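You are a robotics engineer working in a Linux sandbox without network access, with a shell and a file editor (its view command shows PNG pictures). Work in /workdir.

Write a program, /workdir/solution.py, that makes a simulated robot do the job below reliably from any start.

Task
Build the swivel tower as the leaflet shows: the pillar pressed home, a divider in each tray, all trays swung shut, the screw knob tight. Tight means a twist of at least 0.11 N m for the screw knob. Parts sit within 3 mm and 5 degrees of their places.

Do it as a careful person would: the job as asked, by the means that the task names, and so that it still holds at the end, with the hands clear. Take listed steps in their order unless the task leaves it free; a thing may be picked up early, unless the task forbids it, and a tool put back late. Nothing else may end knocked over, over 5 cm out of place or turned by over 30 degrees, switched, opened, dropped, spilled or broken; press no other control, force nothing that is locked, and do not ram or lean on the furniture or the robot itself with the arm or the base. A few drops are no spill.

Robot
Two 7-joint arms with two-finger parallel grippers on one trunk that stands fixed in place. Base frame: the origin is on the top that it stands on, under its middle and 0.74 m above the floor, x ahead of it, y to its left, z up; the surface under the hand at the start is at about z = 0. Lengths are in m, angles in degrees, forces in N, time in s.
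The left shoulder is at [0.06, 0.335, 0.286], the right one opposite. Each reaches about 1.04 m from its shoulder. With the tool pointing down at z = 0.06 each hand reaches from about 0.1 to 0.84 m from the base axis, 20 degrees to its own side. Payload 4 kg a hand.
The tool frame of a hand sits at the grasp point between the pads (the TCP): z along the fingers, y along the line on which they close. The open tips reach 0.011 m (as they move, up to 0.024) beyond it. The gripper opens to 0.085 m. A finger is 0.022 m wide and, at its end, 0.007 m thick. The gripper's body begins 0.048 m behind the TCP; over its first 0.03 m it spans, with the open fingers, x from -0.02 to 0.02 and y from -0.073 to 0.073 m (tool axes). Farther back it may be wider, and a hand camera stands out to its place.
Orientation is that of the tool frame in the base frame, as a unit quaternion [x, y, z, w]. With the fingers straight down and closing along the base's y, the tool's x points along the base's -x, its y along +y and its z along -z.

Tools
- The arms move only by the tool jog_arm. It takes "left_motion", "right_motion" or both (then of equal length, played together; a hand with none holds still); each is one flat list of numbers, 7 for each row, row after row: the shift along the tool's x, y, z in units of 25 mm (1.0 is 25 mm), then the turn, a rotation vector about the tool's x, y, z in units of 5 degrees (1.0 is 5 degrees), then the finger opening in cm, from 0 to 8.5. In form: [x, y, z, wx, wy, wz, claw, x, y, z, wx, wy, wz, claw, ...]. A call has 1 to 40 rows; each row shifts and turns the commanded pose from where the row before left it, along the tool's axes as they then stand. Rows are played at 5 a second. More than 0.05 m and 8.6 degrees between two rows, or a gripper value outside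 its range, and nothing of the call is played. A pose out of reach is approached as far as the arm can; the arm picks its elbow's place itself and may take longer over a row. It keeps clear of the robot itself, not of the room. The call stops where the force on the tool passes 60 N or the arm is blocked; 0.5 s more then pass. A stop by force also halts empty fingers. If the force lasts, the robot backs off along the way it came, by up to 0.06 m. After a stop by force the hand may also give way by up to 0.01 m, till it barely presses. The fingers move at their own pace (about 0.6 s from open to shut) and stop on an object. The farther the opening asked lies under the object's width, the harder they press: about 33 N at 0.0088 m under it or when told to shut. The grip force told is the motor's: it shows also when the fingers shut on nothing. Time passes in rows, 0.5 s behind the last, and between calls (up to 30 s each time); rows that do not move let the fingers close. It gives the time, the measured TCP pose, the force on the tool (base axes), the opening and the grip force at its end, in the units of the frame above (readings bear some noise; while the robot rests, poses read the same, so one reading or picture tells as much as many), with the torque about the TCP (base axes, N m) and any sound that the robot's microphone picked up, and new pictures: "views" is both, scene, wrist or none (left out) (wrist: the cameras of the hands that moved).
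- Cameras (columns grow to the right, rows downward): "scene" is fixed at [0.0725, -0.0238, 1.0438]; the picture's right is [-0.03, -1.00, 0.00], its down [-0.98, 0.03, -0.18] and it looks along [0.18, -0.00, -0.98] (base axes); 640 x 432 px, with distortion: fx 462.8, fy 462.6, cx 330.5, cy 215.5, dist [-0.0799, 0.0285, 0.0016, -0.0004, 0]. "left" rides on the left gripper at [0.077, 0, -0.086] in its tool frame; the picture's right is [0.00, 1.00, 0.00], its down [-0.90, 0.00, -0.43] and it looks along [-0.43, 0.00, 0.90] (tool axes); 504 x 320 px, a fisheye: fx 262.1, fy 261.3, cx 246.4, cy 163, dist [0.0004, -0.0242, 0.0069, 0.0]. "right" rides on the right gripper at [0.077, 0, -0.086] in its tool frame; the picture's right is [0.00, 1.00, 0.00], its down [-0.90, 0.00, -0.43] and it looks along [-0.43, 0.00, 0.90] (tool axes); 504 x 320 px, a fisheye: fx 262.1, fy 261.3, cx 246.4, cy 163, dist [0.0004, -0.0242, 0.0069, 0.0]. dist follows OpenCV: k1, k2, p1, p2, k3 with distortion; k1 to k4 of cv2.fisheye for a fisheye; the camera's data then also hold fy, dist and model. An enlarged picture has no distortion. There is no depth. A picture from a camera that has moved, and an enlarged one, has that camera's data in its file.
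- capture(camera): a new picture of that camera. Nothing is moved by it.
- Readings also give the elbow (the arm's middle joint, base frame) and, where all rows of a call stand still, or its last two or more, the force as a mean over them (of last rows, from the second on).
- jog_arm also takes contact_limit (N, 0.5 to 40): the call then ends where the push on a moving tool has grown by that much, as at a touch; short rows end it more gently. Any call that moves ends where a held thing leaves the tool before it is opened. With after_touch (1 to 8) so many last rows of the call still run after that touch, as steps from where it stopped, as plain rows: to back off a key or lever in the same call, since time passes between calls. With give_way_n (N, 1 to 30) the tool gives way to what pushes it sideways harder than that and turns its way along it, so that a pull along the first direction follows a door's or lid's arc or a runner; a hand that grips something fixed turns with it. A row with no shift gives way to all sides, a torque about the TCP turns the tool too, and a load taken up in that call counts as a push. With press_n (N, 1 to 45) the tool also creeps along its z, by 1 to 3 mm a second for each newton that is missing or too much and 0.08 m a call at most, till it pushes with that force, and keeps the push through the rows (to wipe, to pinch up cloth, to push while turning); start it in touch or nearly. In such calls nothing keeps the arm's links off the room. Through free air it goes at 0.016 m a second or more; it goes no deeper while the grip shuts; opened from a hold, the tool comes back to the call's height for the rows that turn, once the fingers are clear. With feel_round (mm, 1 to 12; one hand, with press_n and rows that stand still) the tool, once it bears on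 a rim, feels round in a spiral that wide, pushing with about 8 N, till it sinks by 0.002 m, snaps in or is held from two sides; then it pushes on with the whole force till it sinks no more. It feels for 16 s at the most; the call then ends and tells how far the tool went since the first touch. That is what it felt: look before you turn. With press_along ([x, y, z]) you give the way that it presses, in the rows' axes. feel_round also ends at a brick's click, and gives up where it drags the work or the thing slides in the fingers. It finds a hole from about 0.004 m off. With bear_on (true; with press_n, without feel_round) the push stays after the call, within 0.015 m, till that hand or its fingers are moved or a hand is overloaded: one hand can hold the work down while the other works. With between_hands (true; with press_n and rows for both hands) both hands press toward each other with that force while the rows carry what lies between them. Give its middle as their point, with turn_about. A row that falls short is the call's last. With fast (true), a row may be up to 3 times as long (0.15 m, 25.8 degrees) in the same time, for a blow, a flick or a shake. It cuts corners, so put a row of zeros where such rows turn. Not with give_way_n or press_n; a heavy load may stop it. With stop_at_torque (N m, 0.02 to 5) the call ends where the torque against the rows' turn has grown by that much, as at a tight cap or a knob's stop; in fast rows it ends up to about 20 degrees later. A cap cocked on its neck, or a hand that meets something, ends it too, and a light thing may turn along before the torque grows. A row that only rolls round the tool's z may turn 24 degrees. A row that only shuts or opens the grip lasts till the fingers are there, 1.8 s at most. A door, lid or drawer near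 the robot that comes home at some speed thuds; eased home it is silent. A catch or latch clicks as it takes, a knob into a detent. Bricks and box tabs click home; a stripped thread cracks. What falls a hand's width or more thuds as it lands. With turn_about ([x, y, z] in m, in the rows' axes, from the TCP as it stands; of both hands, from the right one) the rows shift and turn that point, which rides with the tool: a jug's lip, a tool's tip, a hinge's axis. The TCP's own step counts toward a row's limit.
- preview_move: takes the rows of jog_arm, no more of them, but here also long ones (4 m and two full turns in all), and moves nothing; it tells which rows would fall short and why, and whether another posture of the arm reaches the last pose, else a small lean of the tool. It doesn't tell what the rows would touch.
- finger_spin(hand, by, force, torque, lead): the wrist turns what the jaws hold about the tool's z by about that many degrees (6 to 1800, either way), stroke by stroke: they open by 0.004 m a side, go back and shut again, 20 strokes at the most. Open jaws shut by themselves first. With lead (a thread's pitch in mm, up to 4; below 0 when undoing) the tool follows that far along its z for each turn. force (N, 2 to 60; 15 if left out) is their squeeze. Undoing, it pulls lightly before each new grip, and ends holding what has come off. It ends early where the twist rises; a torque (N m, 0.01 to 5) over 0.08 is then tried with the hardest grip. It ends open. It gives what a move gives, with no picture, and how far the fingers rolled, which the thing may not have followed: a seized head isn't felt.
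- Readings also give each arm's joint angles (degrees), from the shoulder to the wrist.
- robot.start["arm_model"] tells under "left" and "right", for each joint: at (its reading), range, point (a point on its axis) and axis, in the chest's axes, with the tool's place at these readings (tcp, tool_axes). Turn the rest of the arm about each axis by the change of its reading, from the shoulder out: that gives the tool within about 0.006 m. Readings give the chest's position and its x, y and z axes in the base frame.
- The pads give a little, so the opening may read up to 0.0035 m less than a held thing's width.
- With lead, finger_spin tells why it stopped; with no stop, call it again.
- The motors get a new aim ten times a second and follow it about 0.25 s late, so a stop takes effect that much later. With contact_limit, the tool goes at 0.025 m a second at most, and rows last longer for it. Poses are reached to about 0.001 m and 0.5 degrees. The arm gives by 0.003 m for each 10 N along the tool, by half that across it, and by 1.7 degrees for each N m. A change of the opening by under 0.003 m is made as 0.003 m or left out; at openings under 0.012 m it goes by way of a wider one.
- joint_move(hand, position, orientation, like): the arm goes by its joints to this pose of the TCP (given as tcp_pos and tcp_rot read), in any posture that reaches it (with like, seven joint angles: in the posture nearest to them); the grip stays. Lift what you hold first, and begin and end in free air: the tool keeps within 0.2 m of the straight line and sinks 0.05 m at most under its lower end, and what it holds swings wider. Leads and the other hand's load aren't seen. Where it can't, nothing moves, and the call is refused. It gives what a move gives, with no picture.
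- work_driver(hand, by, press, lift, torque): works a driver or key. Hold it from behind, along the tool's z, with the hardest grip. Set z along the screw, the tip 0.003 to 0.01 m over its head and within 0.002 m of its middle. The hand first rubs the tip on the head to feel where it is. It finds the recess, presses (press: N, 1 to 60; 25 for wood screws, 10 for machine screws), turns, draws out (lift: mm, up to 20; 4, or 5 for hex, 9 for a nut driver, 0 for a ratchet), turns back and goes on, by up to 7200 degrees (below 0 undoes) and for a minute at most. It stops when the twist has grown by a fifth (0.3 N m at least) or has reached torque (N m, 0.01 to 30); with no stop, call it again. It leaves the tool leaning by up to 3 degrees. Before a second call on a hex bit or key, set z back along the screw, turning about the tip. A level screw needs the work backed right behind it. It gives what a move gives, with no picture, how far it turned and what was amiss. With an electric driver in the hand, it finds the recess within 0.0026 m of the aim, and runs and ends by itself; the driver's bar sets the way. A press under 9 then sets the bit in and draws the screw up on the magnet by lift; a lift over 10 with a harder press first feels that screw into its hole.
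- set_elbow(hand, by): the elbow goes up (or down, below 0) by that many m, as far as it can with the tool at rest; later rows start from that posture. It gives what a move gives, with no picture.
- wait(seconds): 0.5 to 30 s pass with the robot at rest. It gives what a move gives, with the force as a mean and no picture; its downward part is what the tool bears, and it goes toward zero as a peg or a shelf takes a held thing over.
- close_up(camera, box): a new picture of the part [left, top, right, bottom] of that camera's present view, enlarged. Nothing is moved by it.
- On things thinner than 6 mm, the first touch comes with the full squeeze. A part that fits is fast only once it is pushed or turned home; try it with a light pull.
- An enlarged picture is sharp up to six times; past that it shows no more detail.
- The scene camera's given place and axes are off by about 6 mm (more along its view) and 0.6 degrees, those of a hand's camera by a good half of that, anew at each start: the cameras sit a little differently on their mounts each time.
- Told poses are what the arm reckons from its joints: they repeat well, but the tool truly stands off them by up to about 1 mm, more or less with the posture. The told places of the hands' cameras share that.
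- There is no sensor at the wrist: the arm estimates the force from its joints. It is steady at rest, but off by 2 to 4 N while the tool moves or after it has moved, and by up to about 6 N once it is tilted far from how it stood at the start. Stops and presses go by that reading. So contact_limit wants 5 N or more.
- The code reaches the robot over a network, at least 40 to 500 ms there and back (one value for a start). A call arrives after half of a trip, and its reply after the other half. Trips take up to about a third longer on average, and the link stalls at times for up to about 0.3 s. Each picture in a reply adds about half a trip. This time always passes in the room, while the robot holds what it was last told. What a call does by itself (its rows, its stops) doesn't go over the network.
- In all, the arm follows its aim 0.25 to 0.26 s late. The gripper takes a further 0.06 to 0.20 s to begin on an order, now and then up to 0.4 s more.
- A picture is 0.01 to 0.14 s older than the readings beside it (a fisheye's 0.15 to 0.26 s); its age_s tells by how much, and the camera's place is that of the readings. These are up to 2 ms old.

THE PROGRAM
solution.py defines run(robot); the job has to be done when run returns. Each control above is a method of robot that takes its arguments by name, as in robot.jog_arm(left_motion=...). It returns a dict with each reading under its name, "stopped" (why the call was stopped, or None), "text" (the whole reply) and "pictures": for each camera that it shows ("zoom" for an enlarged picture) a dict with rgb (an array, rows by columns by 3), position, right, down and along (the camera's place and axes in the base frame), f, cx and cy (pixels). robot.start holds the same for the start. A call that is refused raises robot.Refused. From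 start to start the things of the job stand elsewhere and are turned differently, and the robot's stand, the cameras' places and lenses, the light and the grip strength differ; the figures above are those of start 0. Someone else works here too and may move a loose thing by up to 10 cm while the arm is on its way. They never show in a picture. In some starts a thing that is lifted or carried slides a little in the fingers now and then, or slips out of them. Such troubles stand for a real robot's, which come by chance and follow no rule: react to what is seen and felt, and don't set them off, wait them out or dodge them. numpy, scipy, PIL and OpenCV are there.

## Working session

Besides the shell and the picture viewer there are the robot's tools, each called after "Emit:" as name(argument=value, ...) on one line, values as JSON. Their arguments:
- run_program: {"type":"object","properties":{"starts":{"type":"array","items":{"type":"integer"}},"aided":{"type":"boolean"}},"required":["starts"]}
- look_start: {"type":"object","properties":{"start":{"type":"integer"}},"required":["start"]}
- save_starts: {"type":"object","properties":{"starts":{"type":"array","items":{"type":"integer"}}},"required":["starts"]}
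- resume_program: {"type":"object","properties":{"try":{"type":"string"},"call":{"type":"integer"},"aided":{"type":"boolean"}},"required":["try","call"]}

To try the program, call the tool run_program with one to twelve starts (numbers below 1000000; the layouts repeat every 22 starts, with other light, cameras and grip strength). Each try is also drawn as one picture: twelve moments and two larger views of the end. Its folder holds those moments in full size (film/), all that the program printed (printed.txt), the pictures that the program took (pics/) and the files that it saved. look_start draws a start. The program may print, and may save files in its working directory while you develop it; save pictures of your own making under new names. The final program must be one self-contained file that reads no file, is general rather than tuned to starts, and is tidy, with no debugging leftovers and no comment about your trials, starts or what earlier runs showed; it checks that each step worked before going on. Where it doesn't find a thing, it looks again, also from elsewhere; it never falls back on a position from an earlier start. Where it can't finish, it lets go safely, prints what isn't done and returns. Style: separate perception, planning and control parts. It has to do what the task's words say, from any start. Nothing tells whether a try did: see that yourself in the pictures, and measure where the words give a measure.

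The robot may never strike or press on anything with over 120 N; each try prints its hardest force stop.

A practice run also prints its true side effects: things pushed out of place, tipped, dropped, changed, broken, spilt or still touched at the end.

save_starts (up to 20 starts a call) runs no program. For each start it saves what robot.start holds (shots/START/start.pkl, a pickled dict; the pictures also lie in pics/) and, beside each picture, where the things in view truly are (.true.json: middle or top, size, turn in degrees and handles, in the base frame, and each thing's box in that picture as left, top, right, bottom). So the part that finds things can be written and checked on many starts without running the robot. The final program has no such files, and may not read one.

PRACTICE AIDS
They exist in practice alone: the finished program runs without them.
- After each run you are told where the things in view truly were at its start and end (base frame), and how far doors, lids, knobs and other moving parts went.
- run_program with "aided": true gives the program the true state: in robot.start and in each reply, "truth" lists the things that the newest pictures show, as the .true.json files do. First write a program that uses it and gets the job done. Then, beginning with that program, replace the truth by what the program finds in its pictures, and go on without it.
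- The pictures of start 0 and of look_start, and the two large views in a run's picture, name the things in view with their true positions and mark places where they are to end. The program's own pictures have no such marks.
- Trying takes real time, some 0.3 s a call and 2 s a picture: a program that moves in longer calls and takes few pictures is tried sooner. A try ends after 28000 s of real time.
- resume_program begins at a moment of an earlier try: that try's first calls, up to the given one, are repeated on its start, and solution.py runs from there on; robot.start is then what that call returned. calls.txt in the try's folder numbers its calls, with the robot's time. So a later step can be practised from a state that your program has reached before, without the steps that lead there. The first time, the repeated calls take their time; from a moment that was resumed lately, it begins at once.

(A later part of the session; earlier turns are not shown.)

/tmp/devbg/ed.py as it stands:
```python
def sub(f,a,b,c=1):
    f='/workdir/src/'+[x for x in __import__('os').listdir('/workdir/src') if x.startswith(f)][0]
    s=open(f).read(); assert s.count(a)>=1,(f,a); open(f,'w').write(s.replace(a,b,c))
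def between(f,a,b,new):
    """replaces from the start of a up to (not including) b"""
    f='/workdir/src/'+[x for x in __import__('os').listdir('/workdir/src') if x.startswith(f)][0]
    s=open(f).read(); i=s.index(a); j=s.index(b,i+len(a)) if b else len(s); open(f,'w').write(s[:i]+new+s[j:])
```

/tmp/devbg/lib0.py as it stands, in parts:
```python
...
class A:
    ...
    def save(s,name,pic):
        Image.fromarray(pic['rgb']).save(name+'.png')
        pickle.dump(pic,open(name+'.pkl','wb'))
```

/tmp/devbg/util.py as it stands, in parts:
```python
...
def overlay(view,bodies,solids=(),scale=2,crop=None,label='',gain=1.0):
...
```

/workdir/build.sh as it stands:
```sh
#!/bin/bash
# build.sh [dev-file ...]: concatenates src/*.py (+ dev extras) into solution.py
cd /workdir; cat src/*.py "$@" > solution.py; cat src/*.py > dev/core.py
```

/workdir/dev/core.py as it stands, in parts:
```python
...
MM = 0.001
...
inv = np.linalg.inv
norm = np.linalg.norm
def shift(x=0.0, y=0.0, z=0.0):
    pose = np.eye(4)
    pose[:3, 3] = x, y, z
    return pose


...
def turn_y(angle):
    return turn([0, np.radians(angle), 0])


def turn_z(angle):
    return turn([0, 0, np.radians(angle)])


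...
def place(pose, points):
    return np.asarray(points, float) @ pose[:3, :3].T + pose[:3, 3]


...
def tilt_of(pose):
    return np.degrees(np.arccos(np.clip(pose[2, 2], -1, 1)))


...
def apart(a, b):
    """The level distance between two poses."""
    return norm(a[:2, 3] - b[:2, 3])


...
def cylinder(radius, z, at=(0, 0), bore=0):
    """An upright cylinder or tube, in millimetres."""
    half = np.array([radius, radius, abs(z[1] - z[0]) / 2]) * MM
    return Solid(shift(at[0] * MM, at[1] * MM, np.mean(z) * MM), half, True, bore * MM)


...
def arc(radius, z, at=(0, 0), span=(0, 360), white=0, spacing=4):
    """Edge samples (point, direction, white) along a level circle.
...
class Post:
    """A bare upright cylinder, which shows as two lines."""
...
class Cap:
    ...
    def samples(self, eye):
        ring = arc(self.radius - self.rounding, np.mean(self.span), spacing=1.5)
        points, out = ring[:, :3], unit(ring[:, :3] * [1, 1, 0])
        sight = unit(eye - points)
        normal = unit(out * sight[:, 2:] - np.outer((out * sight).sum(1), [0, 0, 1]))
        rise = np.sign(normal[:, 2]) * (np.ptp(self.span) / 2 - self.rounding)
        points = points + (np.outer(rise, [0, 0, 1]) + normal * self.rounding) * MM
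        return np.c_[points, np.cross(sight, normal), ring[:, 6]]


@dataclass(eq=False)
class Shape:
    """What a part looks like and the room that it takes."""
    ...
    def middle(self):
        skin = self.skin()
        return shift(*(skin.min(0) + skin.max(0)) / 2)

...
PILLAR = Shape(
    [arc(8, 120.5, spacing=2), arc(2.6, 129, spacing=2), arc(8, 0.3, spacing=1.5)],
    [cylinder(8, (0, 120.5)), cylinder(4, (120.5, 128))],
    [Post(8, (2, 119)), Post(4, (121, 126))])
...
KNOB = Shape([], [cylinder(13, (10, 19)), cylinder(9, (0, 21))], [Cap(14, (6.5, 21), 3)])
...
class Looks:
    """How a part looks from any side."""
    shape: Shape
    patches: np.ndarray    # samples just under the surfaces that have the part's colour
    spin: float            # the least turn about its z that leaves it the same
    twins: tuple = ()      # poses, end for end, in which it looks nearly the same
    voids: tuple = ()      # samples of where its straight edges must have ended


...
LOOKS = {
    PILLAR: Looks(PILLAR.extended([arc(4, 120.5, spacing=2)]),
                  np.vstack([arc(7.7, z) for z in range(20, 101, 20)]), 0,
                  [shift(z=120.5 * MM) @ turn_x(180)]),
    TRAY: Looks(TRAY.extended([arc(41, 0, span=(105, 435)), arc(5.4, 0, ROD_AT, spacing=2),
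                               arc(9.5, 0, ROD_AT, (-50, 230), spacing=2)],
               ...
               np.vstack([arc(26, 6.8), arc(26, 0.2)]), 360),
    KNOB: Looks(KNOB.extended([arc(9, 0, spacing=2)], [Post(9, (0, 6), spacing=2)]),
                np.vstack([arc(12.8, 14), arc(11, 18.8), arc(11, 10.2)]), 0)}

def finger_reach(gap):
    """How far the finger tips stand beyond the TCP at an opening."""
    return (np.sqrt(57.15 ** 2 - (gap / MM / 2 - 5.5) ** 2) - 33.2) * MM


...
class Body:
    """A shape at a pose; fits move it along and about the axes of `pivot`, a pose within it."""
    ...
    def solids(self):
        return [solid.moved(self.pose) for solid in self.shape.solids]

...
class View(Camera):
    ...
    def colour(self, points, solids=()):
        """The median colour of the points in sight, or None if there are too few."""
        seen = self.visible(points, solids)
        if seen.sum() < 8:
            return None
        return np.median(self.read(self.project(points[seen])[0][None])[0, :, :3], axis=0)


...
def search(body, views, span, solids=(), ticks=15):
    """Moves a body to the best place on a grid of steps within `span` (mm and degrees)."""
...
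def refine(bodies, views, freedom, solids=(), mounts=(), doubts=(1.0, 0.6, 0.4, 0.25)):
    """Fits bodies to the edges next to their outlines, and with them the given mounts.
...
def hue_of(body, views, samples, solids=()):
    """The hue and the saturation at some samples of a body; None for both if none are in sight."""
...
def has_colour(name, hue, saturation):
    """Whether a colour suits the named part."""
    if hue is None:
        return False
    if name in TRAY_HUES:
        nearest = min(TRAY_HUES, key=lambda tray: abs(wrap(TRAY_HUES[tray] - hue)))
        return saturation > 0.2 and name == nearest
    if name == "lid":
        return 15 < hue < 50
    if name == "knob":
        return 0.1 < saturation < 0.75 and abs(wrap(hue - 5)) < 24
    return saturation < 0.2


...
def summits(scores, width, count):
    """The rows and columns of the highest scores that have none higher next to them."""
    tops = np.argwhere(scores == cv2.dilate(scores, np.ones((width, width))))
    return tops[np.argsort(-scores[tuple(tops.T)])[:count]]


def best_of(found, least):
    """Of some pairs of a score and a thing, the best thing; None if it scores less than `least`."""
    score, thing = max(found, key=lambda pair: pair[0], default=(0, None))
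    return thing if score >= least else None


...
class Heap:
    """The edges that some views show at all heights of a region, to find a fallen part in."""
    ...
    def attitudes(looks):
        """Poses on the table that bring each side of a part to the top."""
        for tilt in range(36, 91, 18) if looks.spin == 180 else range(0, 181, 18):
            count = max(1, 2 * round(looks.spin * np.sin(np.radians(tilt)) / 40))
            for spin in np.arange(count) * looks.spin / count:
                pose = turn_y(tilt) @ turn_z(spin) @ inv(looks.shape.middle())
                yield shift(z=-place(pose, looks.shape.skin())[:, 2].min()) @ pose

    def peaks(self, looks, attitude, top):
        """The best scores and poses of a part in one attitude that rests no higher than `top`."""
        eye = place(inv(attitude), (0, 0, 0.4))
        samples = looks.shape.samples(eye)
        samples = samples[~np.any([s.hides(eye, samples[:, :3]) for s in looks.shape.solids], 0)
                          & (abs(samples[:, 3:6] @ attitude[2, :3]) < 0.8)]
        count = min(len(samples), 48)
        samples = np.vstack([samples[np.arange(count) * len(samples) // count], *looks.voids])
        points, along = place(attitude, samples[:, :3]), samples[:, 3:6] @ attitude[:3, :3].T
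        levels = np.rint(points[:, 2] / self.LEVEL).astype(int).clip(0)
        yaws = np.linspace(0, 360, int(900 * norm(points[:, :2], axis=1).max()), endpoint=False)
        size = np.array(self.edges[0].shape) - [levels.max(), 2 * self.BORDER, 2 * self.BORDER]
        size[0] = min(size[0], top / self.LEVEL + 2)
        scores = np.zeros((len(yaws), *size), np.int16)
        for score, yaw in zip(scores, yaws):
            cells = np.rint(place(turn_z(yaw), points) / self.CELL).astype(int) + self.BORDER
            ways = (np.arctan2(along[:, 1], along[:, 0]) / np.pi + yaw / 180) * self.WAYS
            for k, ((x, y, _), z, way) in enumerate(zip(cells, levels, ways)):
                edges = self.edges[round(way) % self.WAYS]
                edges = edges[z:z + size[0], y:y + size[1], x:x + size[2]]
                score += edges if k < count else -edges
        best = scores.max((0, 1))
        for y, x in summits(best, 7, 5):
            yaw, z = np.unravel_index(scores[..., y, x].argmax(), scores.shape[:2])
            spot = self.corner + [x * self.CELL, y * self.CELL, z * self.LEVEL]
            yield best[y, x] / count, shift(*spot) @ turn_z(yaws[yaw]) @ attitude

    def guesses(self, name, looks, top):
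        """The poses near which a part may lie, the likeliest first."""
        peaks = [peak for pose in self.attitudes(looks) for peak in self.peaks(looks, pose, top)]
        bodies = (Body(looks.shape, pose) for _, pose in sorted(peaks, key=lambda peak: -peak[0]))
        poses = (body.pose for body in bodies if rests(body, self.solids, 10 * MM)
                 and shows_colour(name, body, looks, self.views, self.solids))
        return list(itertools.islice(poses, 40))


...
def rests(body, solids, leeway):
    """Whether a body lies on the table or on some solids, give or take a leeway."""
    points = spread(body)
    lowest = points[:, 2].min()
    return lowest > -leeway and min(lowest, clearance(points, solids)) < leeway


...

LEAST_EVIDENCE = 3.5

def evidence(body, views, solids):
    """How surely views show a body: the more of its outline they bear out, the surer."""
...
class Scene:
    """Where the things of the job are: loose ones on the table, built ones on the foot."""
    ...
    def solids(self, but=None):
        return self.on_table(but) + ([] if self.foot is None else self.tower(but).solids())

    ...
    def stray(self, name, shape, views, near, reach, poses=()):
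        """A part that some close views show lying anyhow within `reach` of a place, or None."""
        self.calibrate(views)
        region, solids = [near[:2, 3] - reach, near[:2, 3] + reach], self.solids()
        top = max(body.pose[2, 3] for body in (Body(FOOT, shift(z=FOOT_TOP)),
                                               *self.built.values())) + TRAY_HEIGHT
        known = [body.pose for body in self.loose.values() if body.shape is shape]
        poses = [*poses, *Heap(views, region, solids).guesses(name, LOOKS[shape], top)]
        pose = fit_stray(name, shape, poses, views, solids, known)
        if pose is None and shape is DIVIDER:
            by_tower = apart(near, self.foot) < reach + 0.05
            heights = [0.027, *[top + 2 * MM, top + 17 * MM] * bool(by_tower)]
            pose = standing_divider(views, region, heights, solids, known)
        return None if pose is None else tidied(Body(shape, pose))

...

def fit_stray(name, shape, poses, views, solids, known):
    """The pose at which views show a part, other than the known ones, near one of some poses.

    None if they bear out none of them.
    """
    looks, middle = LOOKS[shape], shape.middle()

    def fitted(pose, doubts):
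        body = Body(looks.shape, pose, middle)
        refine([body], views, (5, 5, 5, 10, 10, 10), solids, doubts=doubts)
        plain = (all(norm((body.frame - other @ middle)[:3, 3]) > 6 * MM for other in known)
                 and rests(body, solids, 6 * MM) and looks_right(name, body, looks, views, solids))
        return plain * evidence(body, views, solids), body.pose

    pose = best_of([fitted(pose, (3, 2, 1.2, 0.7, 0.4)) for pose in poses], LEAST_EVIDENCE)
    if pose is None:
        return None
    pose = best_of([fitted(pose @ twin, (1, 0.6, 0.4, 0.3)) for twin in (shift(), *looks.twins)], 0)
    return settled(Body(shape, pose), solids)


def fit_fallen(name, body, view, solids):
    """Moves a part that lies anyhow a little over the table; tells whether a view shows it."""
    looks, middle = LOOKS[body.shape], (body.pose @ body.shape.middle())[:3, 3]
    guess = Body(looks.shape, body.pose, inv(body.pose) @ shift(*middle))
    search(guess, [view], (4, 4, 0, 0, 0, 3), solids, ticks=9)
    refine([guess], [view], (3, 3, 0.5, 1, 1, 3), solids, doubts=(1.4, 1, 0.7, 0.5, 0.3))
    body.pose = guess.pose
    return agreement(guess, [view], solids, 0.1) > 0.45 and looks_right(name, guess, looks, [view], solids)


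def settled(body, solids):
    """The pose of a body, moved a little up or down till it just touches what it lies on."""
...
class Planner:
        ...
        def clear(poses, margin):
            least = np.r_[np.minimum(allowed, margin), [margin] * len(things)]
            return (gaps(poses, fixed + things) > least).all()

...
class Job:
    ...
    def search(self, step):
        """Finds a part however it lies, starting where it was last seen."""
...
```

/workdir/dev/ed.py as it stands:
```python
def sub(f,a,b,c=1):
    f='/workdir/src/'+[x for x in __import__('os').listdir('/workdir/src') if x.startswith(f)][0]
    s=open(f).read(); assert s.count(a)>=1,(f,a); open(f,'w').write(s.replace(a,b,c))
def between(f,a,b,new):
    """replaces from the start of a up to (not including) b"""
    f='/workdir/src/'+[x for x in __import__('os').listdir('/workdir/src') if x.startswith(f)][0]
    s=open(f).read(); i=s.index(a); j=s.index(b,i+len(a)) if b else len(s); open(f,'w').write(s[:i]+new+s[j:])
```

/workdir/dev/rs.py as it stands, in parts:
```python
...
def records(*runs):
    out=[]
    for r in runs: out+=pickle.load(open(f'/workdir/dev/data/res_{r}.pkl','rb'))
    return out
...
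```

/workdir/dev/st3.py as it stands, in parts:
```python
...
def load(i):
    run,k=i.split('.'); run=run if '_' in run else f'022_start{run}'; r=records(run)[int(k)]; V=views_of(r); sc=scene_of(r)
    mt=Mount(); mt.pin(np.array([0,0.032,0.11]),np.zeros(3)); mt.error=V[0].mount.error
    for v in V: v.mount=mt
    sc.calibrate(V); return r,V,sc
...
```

View /workdir/dev/v.png

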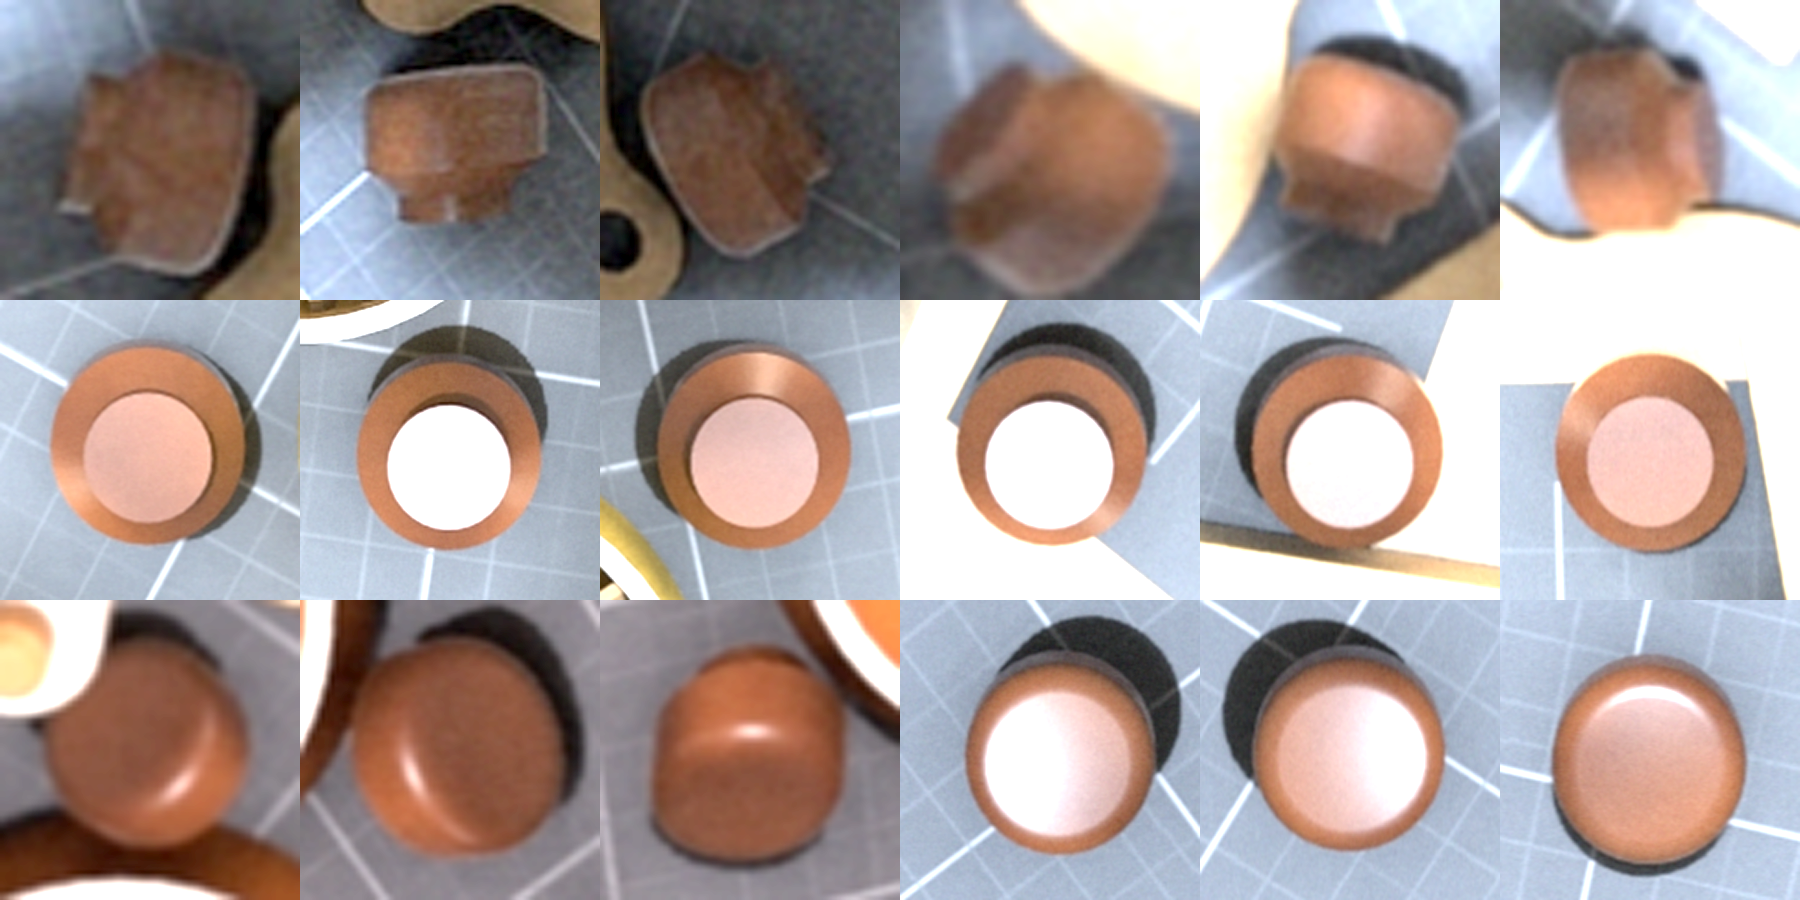

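```bash
cd /workdir/dev; cat > e1.py <<'EOF'
from ed import *
sub('20','''@dataclass(eq=False)
class Shape:''','''class Dome(Cap):
    """The upper edge of a cap alone."""

    def samples(self, eye):
        samples = super().samples(eye)
        return samples[samples[:, 2] > np.mean(self.span) * MM]


@dataclass(eq=False)
class Shape:''')
between('20','    KNOB: Looks(','def finger_reach','''    KNOB: Looks(Shape([arc(9, 0, spacing=1.5), arc(14, 8, spacing=1.5)],
                      [cylinder(13.5, (8, 19.5)), cylinder(9, (0, 21))],
                      [Dome(14, (8, 21), 3), Post(14, (8.5, 17.5), spacing=1.5),
                       Post(9, (0.5, 3.5), spacing=1.5)]),
                np.vstack([arc(13.2, 14), arc(11, 19.2), arc(11, 8.3)]), 0,
                [shift(z=10.5 * MM) @ turn_z(yaw) @ turn_y(tilt) @ shift(z=-10.5 * MM)
                 for tilt, count in ((45, 8), (90, 12), (135, 8), (180, 1))
                 for yaw in np.arange(count) * 360 / count])}


''')
sub('20','twins: tuple = ()      # poses, end for end, in which it looks nearly the same','twins: tuple = ()      # other poses in which it looks nearly the same')
sub('30','    return saturation < 0.2\n','    return saturation < 0.35\n')
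between('30','    pose = best_of([fitted(pose, (3, 2','def fit_fallen','''    found = sorted((fitted(pose) for pose in poses), key=lambda pair: -pair[0])[:1]
    found += [fitted(pose @ twin) for _, pose in found for twin in looks.twins]
    pose = best_of(found, LEAST_EVIDENCE)
    return None if pose is None else settled(Body(shape, pose), solids)


''')
sub('30','''    def fitted(pose, doubts):
        body = Body(looks.shape, pose, middle)
        refine([body], views, (5, 5, 5, 10, 10, 10), solids, doubts=doubts)''','''    def fitted(pose):
        body = Body(looks.shape, pose, middle)
        refine([body], views, (5, 5, 5, 10, 10, 10), solids, doubts=(3, 2, 1.2, 0.7, 0.4, 0.3))''')
sub('30','LEAST_EVIDENCE = 3.5','LEAST_EVIDENCE = 2.5')
EOF
PYTHONPATH=. python3 e1.py; cd ..; ./build.sh dev/rec.py; cd dev; cat > st5.py <<'EOF'
"""st5.py SHAPE part parts: runs Scene.stray on all records"""
from st3 import *
log=[]; ev=core.evidence; bo=core.best_of
def hook(found,least): log.append((least,list(found))); return bo(found,least)
core.best_of=hook
ids=[f'{s}.{k}' for s in (1,3,5,6,8,12,14,19) for k,r in enumerate(records(f'022_start{s}')) if r['shape'] in sys.argv[1].split(',')]
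for i in ids[int(sys.argv[2])::int(sys.argv[3])]:
    r,V,sc=load(i); sc.calibrate=lambda v:None; sh=getattr(m,r['shape']); log.clear(); t0=time.time()
    b=sc.stray(r['name'],sh,V,r['near'],r['reach'],r['poses']); F=sorted(log[0][1],key=lambda f:-f[0])
    t=min(r['truth'],key=lambda t:norm(t['centre'][:2]-r['near'][:2,3]),default=None)
    s=f"{i} {r['shape']} {r['reach']} true {((t['centre'][:2]-r['near'][:2,3])/MM).round().astype(int).tolist()} t{t['tilt']}" if t else f"{i} none"
    if F:
        e,p=F[0]; other=[f for f in F if f[1][:3,2]@p[:3,2]<0.9][:1]
        s+=f" | {'OK' if b else '--'} {e:.1f} t{tilt_of(p):.0f} off {(((p@sh.middle())[:3,3]-t['centre'])/MM).round().astype(int).tolist() if t else ''}"+''.join(f" next {e:.1f} t{tilt_of(p):.0f}" for e,p in other)
    print(s,f'{time.time()-t0:.0f}s',flush=True)
EOF
for k in 0 1; do OMP_NUM_THREADS=1 python3 st5.py KNOB,PILLAR $k 2 > /tmp/o$k & done; wait; sort -k2,2 -k1,1V /tmp/o0 /tmp/o1
```

```text
1.0 KNOB 0.12 true [79, -17] t0 | OK 4.9 t5 off [1, 0, -1] next 3.4 t44 8s
1.1 KNOB 0.08 true [-2, 1] t0 | OK 5.9 t0 off [1, 0, 0] next 2.6 t175 8s
1.10 KNOB 0.12 true [40, -8] t0 | OK 5.9 t3 off [1, 0, -1] next 3.8 t40 7s
1.11 KNOB 0.08 true [-1, 0] t0 | OK 5.9 t0 off [0, 0, 0] next 2.7 t174 8s
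3.0 KNOB 0.12 true [44, -46] t0 | OK 6.9 t2 off [0, 0, -1] next 4.1 t44 8s
3.1 KNOB 0.08 true [-1, 0] t0 | OK 6.0 t1 off [0, 0, 0] next 3.1 t176 9s
3.12 KNOB 0.12 true [22, -20] t0 | OK 6.2 t1 off [0, -1, -1] next 3.2 t46 8s
3.13 KNOB 0.08 true [0, 1] t0 | OK 5.4 t0 off [0, -1, 0] next 2.7 t173 7s
5.0 KNOB 0.12 true [-37, 103] t46 | OK 4.2 t48 off [-1, 0, 0] next 3.1 t16 12s
5.1 KNOB 0.12 true [123, 103] t46 | -- 2.2 t37 off [-11, -139, -3] next 1.2 t34 11s
5.2 KNOB 0.12 true [-37, 263] t46 | -- -0.0 t17 off [108, -345, 18] next -0.0 t64 6s
8.0 KNOB 0.12 true [86, -8] t90 | -- 0.4 t68 off [3, 3, -1] next 0.4 t80 7s
8.1 KNOB 0.12 true [246, -8] t90 1s
8.2 KNOB 0.12 true [86, 152] t90 | -- -0.0 t116 off [21, -158, 1] next -0.0 t146 5s
12.0 KNOB 0.12 true [56, -29] t0 | OK 4.4 t3 off [0, -1, -2] next 3.2 t33 8s
12.1 KNOB 0.08 true [0, 1] t0 | OK 5.5 t0 off [-1, -1, -1] next 2.3 t177 8s
12.8 KNOB 0.12 true [18, -10] t0 | OK 5.0 t3 off [0, -1, -1] next 2.6 t169 11s
12.9 KNOB 0.08 true [-1, 1] t0 | OK 5.5 t0 off [0, 0, -1] next 2.5 t177 11s
14.0 KNOB 0.12 true [59, -37] t180 | OK 4.7 t179 off [-1, 0, -1] next 3.9 t3 8s
14.1 KNOB 0.08 true [0, -1] t180 | OK 7.7 t180 off [-1, 0, -1] next 4.8 t1 7s
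14.9 KNOB 0.12 true [-20, -44] t180 | OK 7.3 t180 off [0, 0, -1] next 3.0 t37 6s
14.10 KNOB 0.08 true [0, 0] t180 | OK 8.7 t179 off [0, 0, 0] next 4.9 t2 8s
19.0 KNOB 0.12 true [105, 56] t90 | -- -0.0 t99 off [-7, -142, -4] next -0.0 t140 5s
19.1 KNOB 0.12 true [265, 56] t90 | -- -0.0 t76 off [-177, -40, 32] next -0.0 t97 7s
19.2 KNOB 0.12 true [105, 216] t90 1s
1.4 PILLAR 0.12 true [41, 30] t90 | OK 6.8 t91 off [2, 0, 1] next 5.8 t89 7s
1.5 PILLAR 0.08 true [-2, 0] t90 | OK 6.0 t91 off [2, 0, 1] next 4.5 t90 5s
1.14 PILLAR 0.12 true [34, 17] t90 | OK 6.8 t91 off [1, -1, 1] next 5.4 t89 6s
1.15 PILLAR 0.08 true [-1, 1] t90 | OK 6.7 t91 off [1, -1, 2] next 5.2 t90 6s
3.4 PILLAR 0.12 true [54, -23] t0 | OK 6.4 t0 off [-1, -1, 0] next 0.0 t180 8s
3.5 PILLAR 0.08 true [1, 1] t0 | -- 0.9 t164 off [-11, -14, -4] next 0.2 t15 7s
3.6 PILLAR 0.12 true [214, -23] t0 | -- 0.0 t90 off [-157, 48, -65] next 0.0 t90 6s
3.7 PILLAR 0.12 true [54, 137] t0 | -- -0.0 t19 off [22, -228, 21] next -0.0 t160 5s
6.0 PILLAR 0.12 true [56, -41] t0 | OK 7.0 t0 off [-1, 0, 1] next 0.0 t180 5s
6.1 PILLAR 0.08 true [1, 0] t0 | -- 0.0 t0 off [0, 0, 1] next 0.0 t180 5s
6.2 PILLAR 0.12 true [216, -41] t0 | -- 0.0 t85 off [-156, 39, -57] next 0.0 t89 5s
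6.3 PILLAR 0.12 true [56, 119] t0 | -- 0.2 t93 off [-80, -32, -49] next -0.5 t88 5s
8.5 PILLAR 0.12 true [29, 34] t88 | OK 7.3 t89 off [1, -1, 0] next 6.2 t91 4s
8.6 PILLAR 0.08 true [-1, 1] t88 | OK 7.5 t88 off [1, -1, 1] next 6.2 t92 3s
```

```bash
cd /workdir/dev; cat > st4.py <<'EOF'
from st3 import *
ims=[]
for i in ('3.5','6.1'):
    r,V,sc=load(i); b=Body(PILLAR,r['poses'][0]); so=sc.solids()+b.solids()
    print([v.colour(place(b.pose,LOOKS[PILLAR].patches[:,:3]),so) for v in V],hue_of(b,V,LOOKS[PILLAR].patches,so))
for i in ('8.0','19.0','5.0'):
    r,V,sc=load(i); L=LOOKS[KNOB]; so=sc.solids(); F=[]
    for tw in L.twins:
        b=Body(L.shape,shift(*r['truth'][0]['centre'])@inv(KNOB.middle())@tw,KNOB.middle()); refine([b],V,(5,5,5,10,10,10),so,doubts=(3,2,1.2,0.7,0.4,0.3)); F.append((evidence(b,V,so),b))
    F.sort(key=lambda f:-f[0]); print(i,[(round(e,1),round(tilt_of(b.pose))) for e,b in F[:6]]); b=F[0][1]
    print([v.colour(place(b.pose,L.patches[:,:3]),so+b.solids()) for v in V],hue_of(b,V,L.patches,so+b.solids()), rests(b,so,6*MM))
    ims+=[overlay(v,[b],so,5,400,i,1.8) for v in V]
save(ims,3)
EOF
OMP_NUM_THREADS=1 python3 st4.py
```

```text
[None, None, None] (None, None)
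[None, None, None] (None, None)
8.0 [(np.float64(2.0), 90), (np.float64(-0.0), 44), (np.float64(-0.4), 90), (np.float64(-0.5), 50), (np.float64(-0.5), 136), (np.float64(-0.6), 30)]
[array([47.188, 31.039, 22.545], dtype=float32), array([49.633, 35.14 , 29.044], dtype=float32), array([39.56 , 26.031, 18.221], dtype=float32)] (np.float32(20.68163), np.float32(0.52224094)) True
19.0 [(np.float64(0.9), 89), (np.float64(0.9), 89), (np.float64(0.3), 32), (np.float64(0.1), 33), (np.float64(-0.0), 45), (np.float64(-0.1), 63)]
[array([57.551, 38.983, 28.901], dtype=float32), array([87.987, 57.145, 45.137], dtype=float32), array([65.847, 46.955, 37.114], dtype=float32)] (np.float32(18.044014), np.float32(0.46940756)) True
5.0 [(np.float64(4.3), 48), (np.float64(4.1), 50), (np.float64(3.2), 27), (np.float64(2.3), 26), (np.float64(2.2), 46), (np.float64(2.0), 29)]
[array([62.73 , 32.115, 21.383], dtype=float32), array([55.708, 29.964, 20.527], dtype=float32), array([60.377, 32.24 , 22.031], dtype=float32)] (np.float32(15.796029), np.float32(0.6358557)) True
```

View /workdir/dev/v.png

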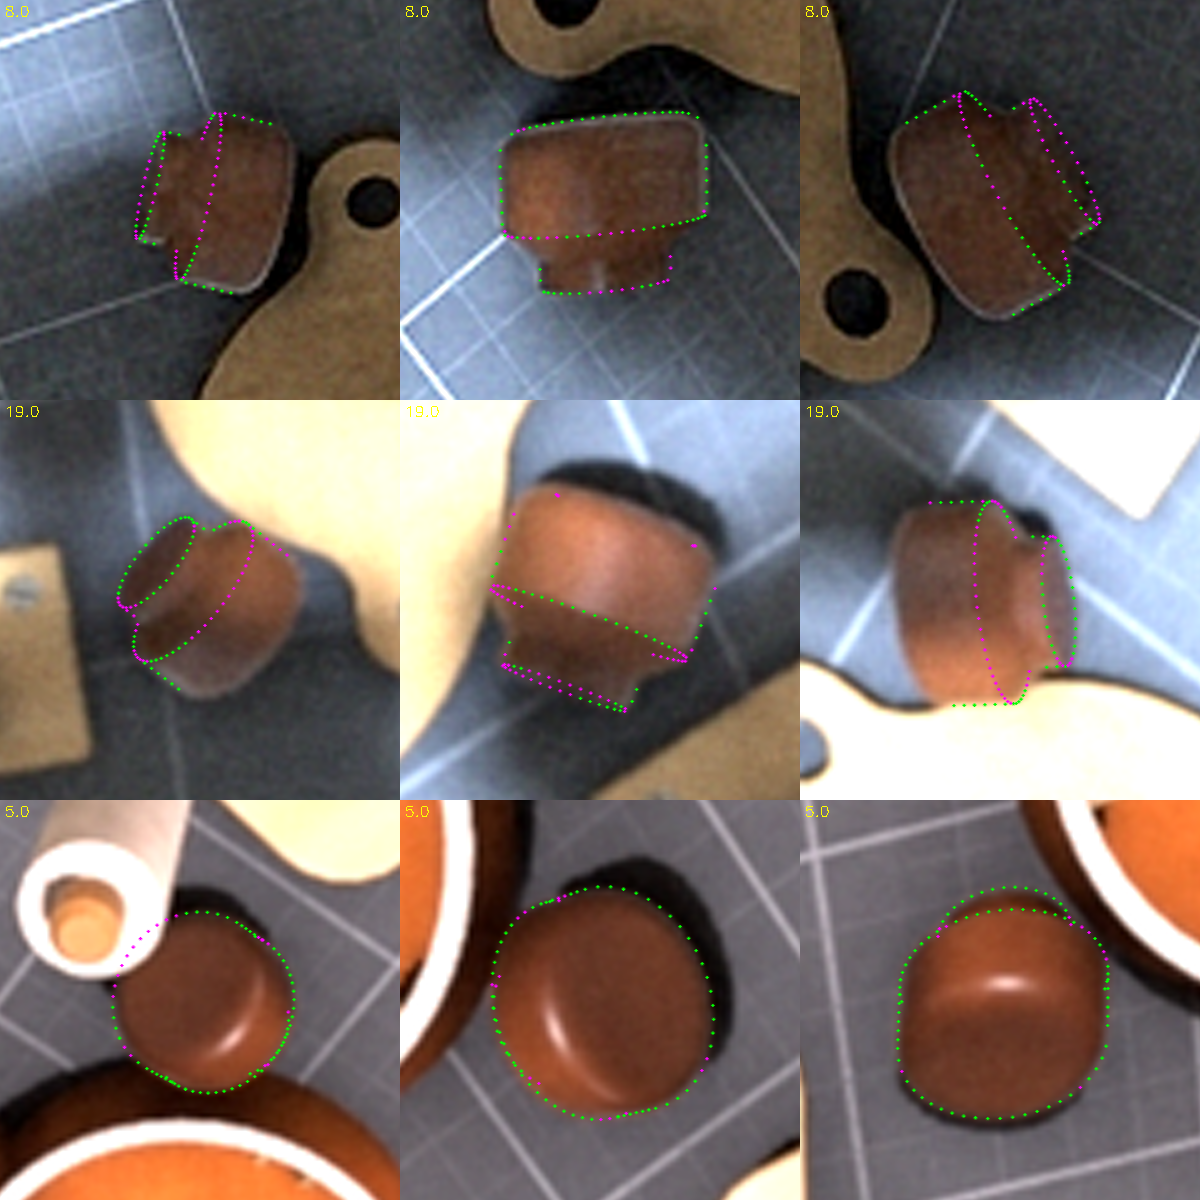

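```bash
cd /workdir/dev; cat > e1.py <<'EOF'
from ed import *
sub('20','''        rise = np.sign(normal[:, 2])''','''        normal *= np.sign(sight[:, 2:])
        rise = np.sign(normal[:, 2])''')
sub('20','''[cylinder(13.5, (8, 19.5)), cylinder(9, (0, 21))],''','''[cylinder(13.5, (8, 19.5)), cylinder(11.3, (5.8, 21)), cylinder(9, (0, 6))],''')
sub('20','''np.vstack([arc(7.7, z) for z in range(20, 101, 20)]), 0,''','''np.vstack([*(arc(7.7, z) for z in range(20, 101, 20)), arc(6, 0.2), arc(6, 120.3)]), 0,''')
sub('20','''arc(11, 19.2), arc(11, 8.3)]), 0,''','''arc(9, 20.8), arc(7, 0.2)]), 0,''')
sub('30','    return saturation < 0.35\n','    return saturation < 0.3\n')
EOF
PYTHONPATH=. python3 e1.py; cd ..; ./build.sh dev/rec.py; cd dev; OMP_NUM_THREADS=1 python3 st4.py;  for k in 0 1; do OMP_NUM_THREADS=1 python3 st5.py KNOB,PILLAR $k 2 > /tmp/o$k & done; wait; sort -k2,2 -k1,1V /tmp/o0 /tmp/o1 | cut -c1-90
```

```text
[array([221.667, 218.24 , 226.109], dtype=float32), array([232.429, 228.451, 235.755], dtype=float32), array([219.753, 215.62 , 220.908], dtype=float32)] (np.float32(274.6164), np.float32(0.029298585))
[array([250.144, 238.782, 230.557], dtype=float32), array([232.436, 219.117, 217.93 ], dtype=float32), array([248.611, 236.345, 238.325], dtype=float32)] (np.float32(14.403931), np.float32(0.06492617))
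8.0 [(np.float64(3.5), 90), (np.float64(-0.0), 44), (np.float64(-0.3), 90), (np.float64(-0.5), 50), (np.float64(-0.6), 30), (np.float64(-0.9), 52)]
[array([47.361, 31.358, 22.47 ], dtype=float32), array([49.185, 34.923, 28.416], dtype=float32), array([28.542, 20.111, 17.592], dtype=float32)] (np.float32(14.663437), np.float32(0.44718438)) True
19.0 [(np.float64(2.0), 89), (np.float64(2.0), 89), (np.float64(0.3), 32), (np.float64(0.2), 33), (np.float64(0.0), 45), (np.float64(-0.1), 63)]
[array([45.772, 32.622, 28.388], dtype=float32), array([88.025, 57.332, 44.869], dtype=float32), array([70.274, 58.557, 54.713], dtype=float32)] (np.float32(12.432543), np.float32(0.4185696)) True
5.0 [(np.float64(4.3), 48), (np.float64(4.1), 50), (np.float64(3.2), 27), (np.float64(2.3), 26), (np.float64(2.2), 46), (np.float64(2.0), 29)]
[array([58.816, 31.525, 22.065], dtype=float32), array([57.526, 30.537, 20.817], dtype=float32), array([59.417, 31.435, 21.967], dtype=float32)] (np.float32(15.20446), np.float32(0.6297425)) True
1.0 KNOB 0.12 true [79, -17] t0 | OK 4.9 t5 off [1, 0, -1] next 3.4 t44 8s
1.1 KNOB 0.08 true [-2, 1] t0 | OK 5.9 t0 off [1, 0, 0] next 3.5 t179 8s
1.10 KNOB 0.12 true [40, -8] t0 | OK 5.9 t3 off [1, 0, -1] next 3.8 t40 7s
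1.11 KNOB 0.08 true [-1, 0] t0 | OK 5.9 t0 off [0, 0, 0] next 3.8 t178 8s
3.0 KNOB 0.12 true [44, -46] t0 | OK 6.9 t2 off [0, 0, -1] next 4.1 t44 7s
3.1 KNOB 0.08 true [-1, 0] t0 | OK 6.0 t1 off [0, 0, 0] next 3.8 t179 7s
3.12 KNOB 0.12 true [22, -20] t0 | OK 6.2 t1 off [0, -1, -1] next 3.2 t46 6s
3.13 KNOB 0.08 true [0, 1] t0 | OK 5.4 t0 off [0, -1, 0] next 3.4 t177 6s
5.0 KNOB 0.12 true [-37, 103] t46 | OK 4.2 t48 off [-1, 0, 0] next 3.1 t16 9s
5.1 KNOB 0.12 true [123, 103] t46 | -- 2.2 t37 off [-11, -139, -3] next 1.2 t34 8s
5.2 KNOB 0.12 true [-37, 263] t46 | -- -0.0 t153 off [108, -346, 12] next -0.0 t114 6s
8.0 KNOB 0.12 true [86, -8] t90 | -- 0.8 t88 off [5, 6, -1] next -0.5 t48 6s
8.1 KNOB 0.12 true [246, -8] t90 1s
8.2 KNOB 0.12 true [86, 152] t90 | -- -0.0 t148 off [-86, -242, 13] next -0.0 t170 6s
12.0 KNOB 0.12 true [56, -29] t0 | OK 4.4 t3 off [0, -1, -2] next 3.2 t33 9s
12.1 KNOB 0.08 true [0, 1] t0 | OK 5.5 t0 off [-1, -1, -1] next 3.2 t179 8s
12.8 KNOB 0.12 true [18, -10] t0 | OK 5.0 t3 off [0, -1, -1] next 2.9 t172 7s
12.9 KNOB 0.08 true [-1, 1] t0 | OK 5.5 t0 off [0, 0, -1] next 3.3 t179 8s
14.0 KNOB 0.12 true [59, -37] t180 | OK 5.0 t179 off [0, 0, 0] next 3.9 t3 5s
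14.1 KNOB 0.08 true [0, -1] t180 | OK 7.9 t180 off [-1, 0, 0] next 4.7 t1 6s
14.9 KNOB 0.12 true [-20, -44] t180 | OK 7.1 t179 off [0, 0, -1] next 2.8 t35 4s
14.10 KNOB 0.08 true [0, 0] t180 | OK 8.7 t180 off [0, 0, 0] next 4.8 t2 6s
19.0 KNOB 0.12 true [105, 56] t90 | -- -0.0 t103 off [-7, -141, -4] next -0.0 t141 4s
19.1 KNOB 0.12 true [265, 56] t90 | -- -0.0 t19 off [-167, -44, 30] next -0.0 t59 5s
19.2 KNOB 0.12 true [105, 216] t90 | -- -0.0 t105 off [-9, -251, 10] next -0.0 t148 5s
1.4 PILLAR 0.12 true [41, 30] t90 | OK 6.8 t91 off [2, 0, 1] next 5.8 t89 7s
1.5 PILLAR 0.08 true [-2, 0] t90 | OK 6.0 t91 off [2, 0, 1] next 4.5 t90 4s
1.14 PILLAR 0.12 true [34, 17] t90 | OK 6.8 t91 off [1, -1, 1] next 5.4 t89 7s
1.15 PILLAR 0.08 true [-1, 1] t90 | OK 6.7 t91 off [1, -1, 2] next 5.2 t90 3s
3.4 PILLAR 0.12 true [54, -23] t0 | OK 6.4 t0 off [-1, -1, 0] next 0.0 t180 7s
3.5 PILLAR 0.08 true [1, 1] t0 | OK 7.9 t0 off [-1, 0, 0] next 0.0 t180 6s
3.6 PILLAR 0.12 true [214, -23] t0 | -- 0.0 t90 off [-157, 48, -65] next 0.0 t90 6s
3.7 PILLAR 0.12 true [54, 137] t0 | -- -0.0 t19 off [22, -228, 21] next -0.0 t160 5s
6.0 PILLAR 0.12 true [56, -41] t0 | OK 7.0 t0 off [-1, 0, 1] next 0.0 t180 3s
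6.1 PILLAR 0.08 true [1, 0] t0 | OK 8.6 t0 off [0, 0, 1] next 8.0 t180 5s
6.2 PILLAR 0.12 true [216, -41] t0 | -- 0.0 t85 off [-156, 39, -57] next 0.0 t89 4s
6.3 PILLAR 0.12 true [56, 119] t0 | -- 0.2 t93 off [-80, -32, -49] next -0.5 t88 5s
8.5 PILLAR 0.12 true [29, 34] t88 | OK 7.3 t89 off [1, -1, 0] next 6.2 t91 6s
8.6 PILLAR 0.08 true [-1, 1] t88 | OK 7.5 t88 off [1, -1, 1] next 6.2 t92 3s
```

```bash
cd /workdir/dev; cat > e1.py <<'EOF'
from ed import *
sub('30','''    def peaks(self, looks, attitude, top):
        """The best scores and poses of a part in one attitude that rests no higher than `top`."""''','''    def peaks(self, looks, attitude, top, wanted):
        """The best scores and poses of a part in one attitude that rests no higher than `top`."""''')
sub('30','summits(best, 7, 5)','summits(best, 7, wanted)')
sub('30','''        peaks = [peak for pose in self.attitudes(looks) for peak in self.peaks(looks, pose, top)]
''','''        attitudes = list(self.attitudes(looks))
        peaks = [peak for pose in attitudes
                 for peak in self.peaks(looks, pose, top, max(5, 400 // len(attitudes)))]
''')
between('30','    found = sorted((fitted(pose) for pose in poses)','def fit_fallen','''    found, places = sorted(map(fitted, poses), key=lambda pair: -pair[0]), []
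    for _, pose in list(found):
        if len(places) < 3 and all(apart(pose @ middle, other) > 0.012 for other in places):
            places.append(pose @ middle)
            found += [fitted(pose @ twin) for twin in looks.twins]
    pose = best_of(found, least)
    return None if pose is None else settled(Body(shape, pose), solids)


''')
sub('30','def fit_stray(name, shape, poses, views, solids, known):','def fit_stray(name, shape, poses, views, solids, known, least):')
sub('30','    None if they bear out none of them.\n','    None if their evidence is less than `least`.\n')
sub('30','        return plain * evidence(body, views, solids), body.pose','        return evidence(body, views, solids) if plain else -np.inf, body.pose')
sub('30','LEAST_EVIDENCE = 2.5\n\n\n','')
sub('30','''        poses = [*poses, *Heap(views, region, solids).guesses(name, LOOKS[shape], top)]
        pose = fit_stray(name, shape, poses, views, solids, known)
''','''        guesses = Heap(views, region, solids).guesses(name, LOOKS[shape], top)
        pose = fit_stray(name, shape, [*poses, *guesses], views, solids, known, 3 if poses else 1.5)
''')
sub('30','''        """A part that some close views show lying anyhow within `reach` of a place, or None."""
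''','''        """A part that some close views show lying anyhow within `reach` of a place, or None.

        To bear out poses that were guessed before, the views must show it more plainly.
        """
''')
EOF
PYTHONPATH=. python3 e1.py; cd ..; ./build.sh dev/rec.py; cd dev;  for k in 0 1; do OMP_NUM_THREADS=1 python3 st5.py KNOB $k 2 > /tmp/o$k & done; wait; sort -k2,2 -k1,1V /tmp/o0 /tmp/o1 | cut -c1-90
```

```text
1.0 KNOB 0.12 true [79, -17] t0 | OK 4.9 t5 off [1, 0, -1] next 3.4 t44 16s
1.1 KNOB 0.08 true [-2, 1] t0 | OK 5.9 t0 off [1, 0, 0] next 3.7 t29 8s
1.10 KNOB 0.12 true [40, -8] t0 | OK 5.9 t3 off [1, 0, -1] next 3.8 t40 17s
1.11 KNOB 0.08 true [-1, 0] t0 | OK 5.9 t0 off [0, 0, 0] next 3.8 t178 6s
3.0 KNOB 0.12 true [44, -46] t0 | OK 6.9 t2 off [0, 0, -1] next 4.1 t44 13s
3.1 KNOB 0.08 true [-1, 0] t0 | OK 6.0 t1 off [0, 0, 0] next 3.9 t177 7s
3.12 KNOB 0.12 true [22, -20] t0 | OK 6.2 t1 off [0, -1, -1] next 3.3 t173 12s
3.13 KNOB 0.08 true [0, 1] t0 | OK 5.4 t0 off [0, -1, 0] next 3.4 t177 10s
5.0 KNOB 0.12 true [-37, 103] t46 | OK 4.2 t48 off [-1, 0, 0] next 3.1 t16 13s
5.1 KNOB 0.12 true [123, 103] t46 | OK 2.2 t37 off [-11, -139, -3] next 1.2 t34 15s
5.2 KNOB 0.12 true [-37, 263] t46 | OK 1.6 t20 off [-9, -138, -1] next -0.4 t32 16s
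8.0 KNOB 0.12 true [86, -8] t90 | -- 0.8 t88 off [5, 6, -1] next -0.3 t39 15s
8.1 KNOB 0.12 true [246, -8] t90 2s
8.2 KNOB 0.12 true [86, 152] t90 | -- -inf t148 off [-86, -242, 13] next -inf t70 12s
12.0 KNOB 0.12 true [56, -29] t0 | OK 4.4 t3 off [0, -1, -2] next 3.2 t33 20s
12.1 KNOB 0.08 true [0, 1] t0 | OK 5.5 t0 off [-1, -1, -1] next 3.2 t178 20s
12.8 KNOB 0.12 true [18, -10] t0 | OK 5.0 t3 off [0, -1, -1] next 2.9 t172 19s
12.9 KNOB 0.08 true [-1, 1] t0 | OK 5.5 t0 off [0, 0, -1] next 3.3 t179 22s
14.0 KNOB 0.12 true [59, -37] t180 | OK 5.0 t179 off [0, 0, 0] next 3.9 t3 10s
14.1 KNOB 0.08 true [0, -1] t180 | OK 7.9 t180 off [-1, 0, 0] next 4.8 t1 10s
14.9 KNOB 0.12 true [-20, -44] t180 | OK 7.1 t179 off [0, 0, -1] next 3.5 t11 19s
14.10 KNOB 0.08 true [0, 0] t180 | OK 8.7 t180 off [0, 0, 0] next 4.9 t1 12s
19.0 KNOB 0.12 true [105, 56] t90 | OK 2.0 t89 off [2, -1, 1] next 0.7 t42 16s
19.1 KNOB 0.12 true [265, 56] t90 | -- -1.9 t128 off [-175, -43, 14] next -1.9 t169 18s
19.2 KNOB 0.12 true [105, 216] t90 | -- -2.7 t78 off [-229, -306, -5] next -2.7 t95 14s
```

```bash
cd /workdir/dev; cat > e1.py <<'EOF'
from ed import *
sub('30','''        refine([body], views, (5, 5, 5, 10, 10, 10), solids, doubts=(3, 2, 1.2, 0.7, 0.4, 0.3))''','''        search(body, views, (6, 6, 6, 0, 0, 0), solids, ticks=7)
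        refine([body], views, (5, 5, 5, 10, 10, 10), solids, doubts=(2, 1.4, 1, 0.7, 0.4, 0.3))''')
EOF
PYTHONPATH=. python3 e1.py; cd ..; ./build.sh dev/rec.py; cd dev;  for k in 0 1; do OMP_NUM_THREADS=1 python3 st5.py KNOB,PILLAR $k 2 > /tmp/o$k & done; wait; sort -k2,2 -k1,1V /tmp/o0 /tmp/o1 | cut -c1-90 | grep -v "t0 | OK"
```

```text
5.0 KNOB 0.12 true [-37, 103] t46 | OK 4.2 t48 off [-1, 0, 0] next 3.0 t19 21s
5.1 KNOB 0.12 true [123, 103] t46 | OK 3.1 t41 off [1, 1, -1] next 2.2 t37 21s
5.2 KNOB 0.12 true [-37, 263] t46 | OK 2.1 t33 off [-10, -139, -4] next 0.1 t55 21s
8.0 KNOB 0.12 true [86, -8] t90 | -- 1.0 t68 off [2, 0, -1] next 1.0 t74 15s
8.1 KNOB 0.12 true [246, -8] t90 3s
8.2 KNOB 0.12 true [86, 152] t90 | -- -3.4 t43 off [-214, -187, -1] next -3.6 t58 14s
14.0 KNOB 0.12 true [59, -37] t180 | OK 5.0 t179 off [0, 0, 0] next 3.9 t3 8s
14.1 KNOB 0.08 true [0, -1] t180 | OK 7.9 t180 off [-1, 0, -1] next 4.9 t1 14s
14.9 KNOB 0.12 true [-20, -44] t180 | OK 7.0 t179 off [0, 0, -1] next 3.7 t4 15s
14.10 KNOB 0.08 true [0, 0] t180 | OK 8.7 t180 off [0, 0, 0] next 5.0 t2 13s
19.0 KNOB 0.12 true [105, 56] t90 | OK 2.1 t90 off [2, -1, 1] next 0.6 t43 17s
19.1 KNOB 0.12 true [265, 56] t90 | -- -2.3 t158 off [-167, -45, 29] next -2.4 t120 15s
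19.2 KNOB 0.12 true [105, 216] t90 | -- -2.4 t78 off [-235, -303, -5] next -2.6 t90 16s
1.4 PILLAR 0.12 true [41, 30] t90 | OK 6.8 t91 off [2, 0, 1] next 5.8 t89 9s
1.5 PILLAR 0.08 true [-2, 0] t90 | OK 6.0 t91 off [2, 0, 1] next 4.5 t90 8s
1.14 PILLAR 0.12 true [34, 17] t90 | OK 6.9 t91 off [1, -1, 1] next 5.4 t89 9s
1.15 PILLAR 0.08 true [-1, 1] t90 | OK 6.7 t91 off [1, -1, 2] next 5.2 t90 7s
3.6 PILLAR 0.12 true [214, -23] t0 | -- -0.6 t162 off [-130, 79, 17] next -1.7 t18 7s
3.7 PILLAR 0.12 true [54, 137] t0 | -- -1.8 t163 off [62, -246, 23] next -1.9 t18 9s
6.2 PILLAR 0.12 true [216, -41] t0 | -- 0.3 t89 off [-155, 39, -52] next 0.3 t91 8s
6.3 PILLAR 0.12 true [56, 119] t0 | -- 0.6 t94 off [43, -94, -58] next 0.2 t93 7s
8.5 PILLAR 0.12 true [29, 34] t88 | OK 7.3 t89 off [1, -1, 0] next 6.2 t91 7s
8.6 PILLAR 0.08 true [-1, 1] t88 | OK 7.5 t88 off [1, -1, 1] next 6.1 t92 7s
```

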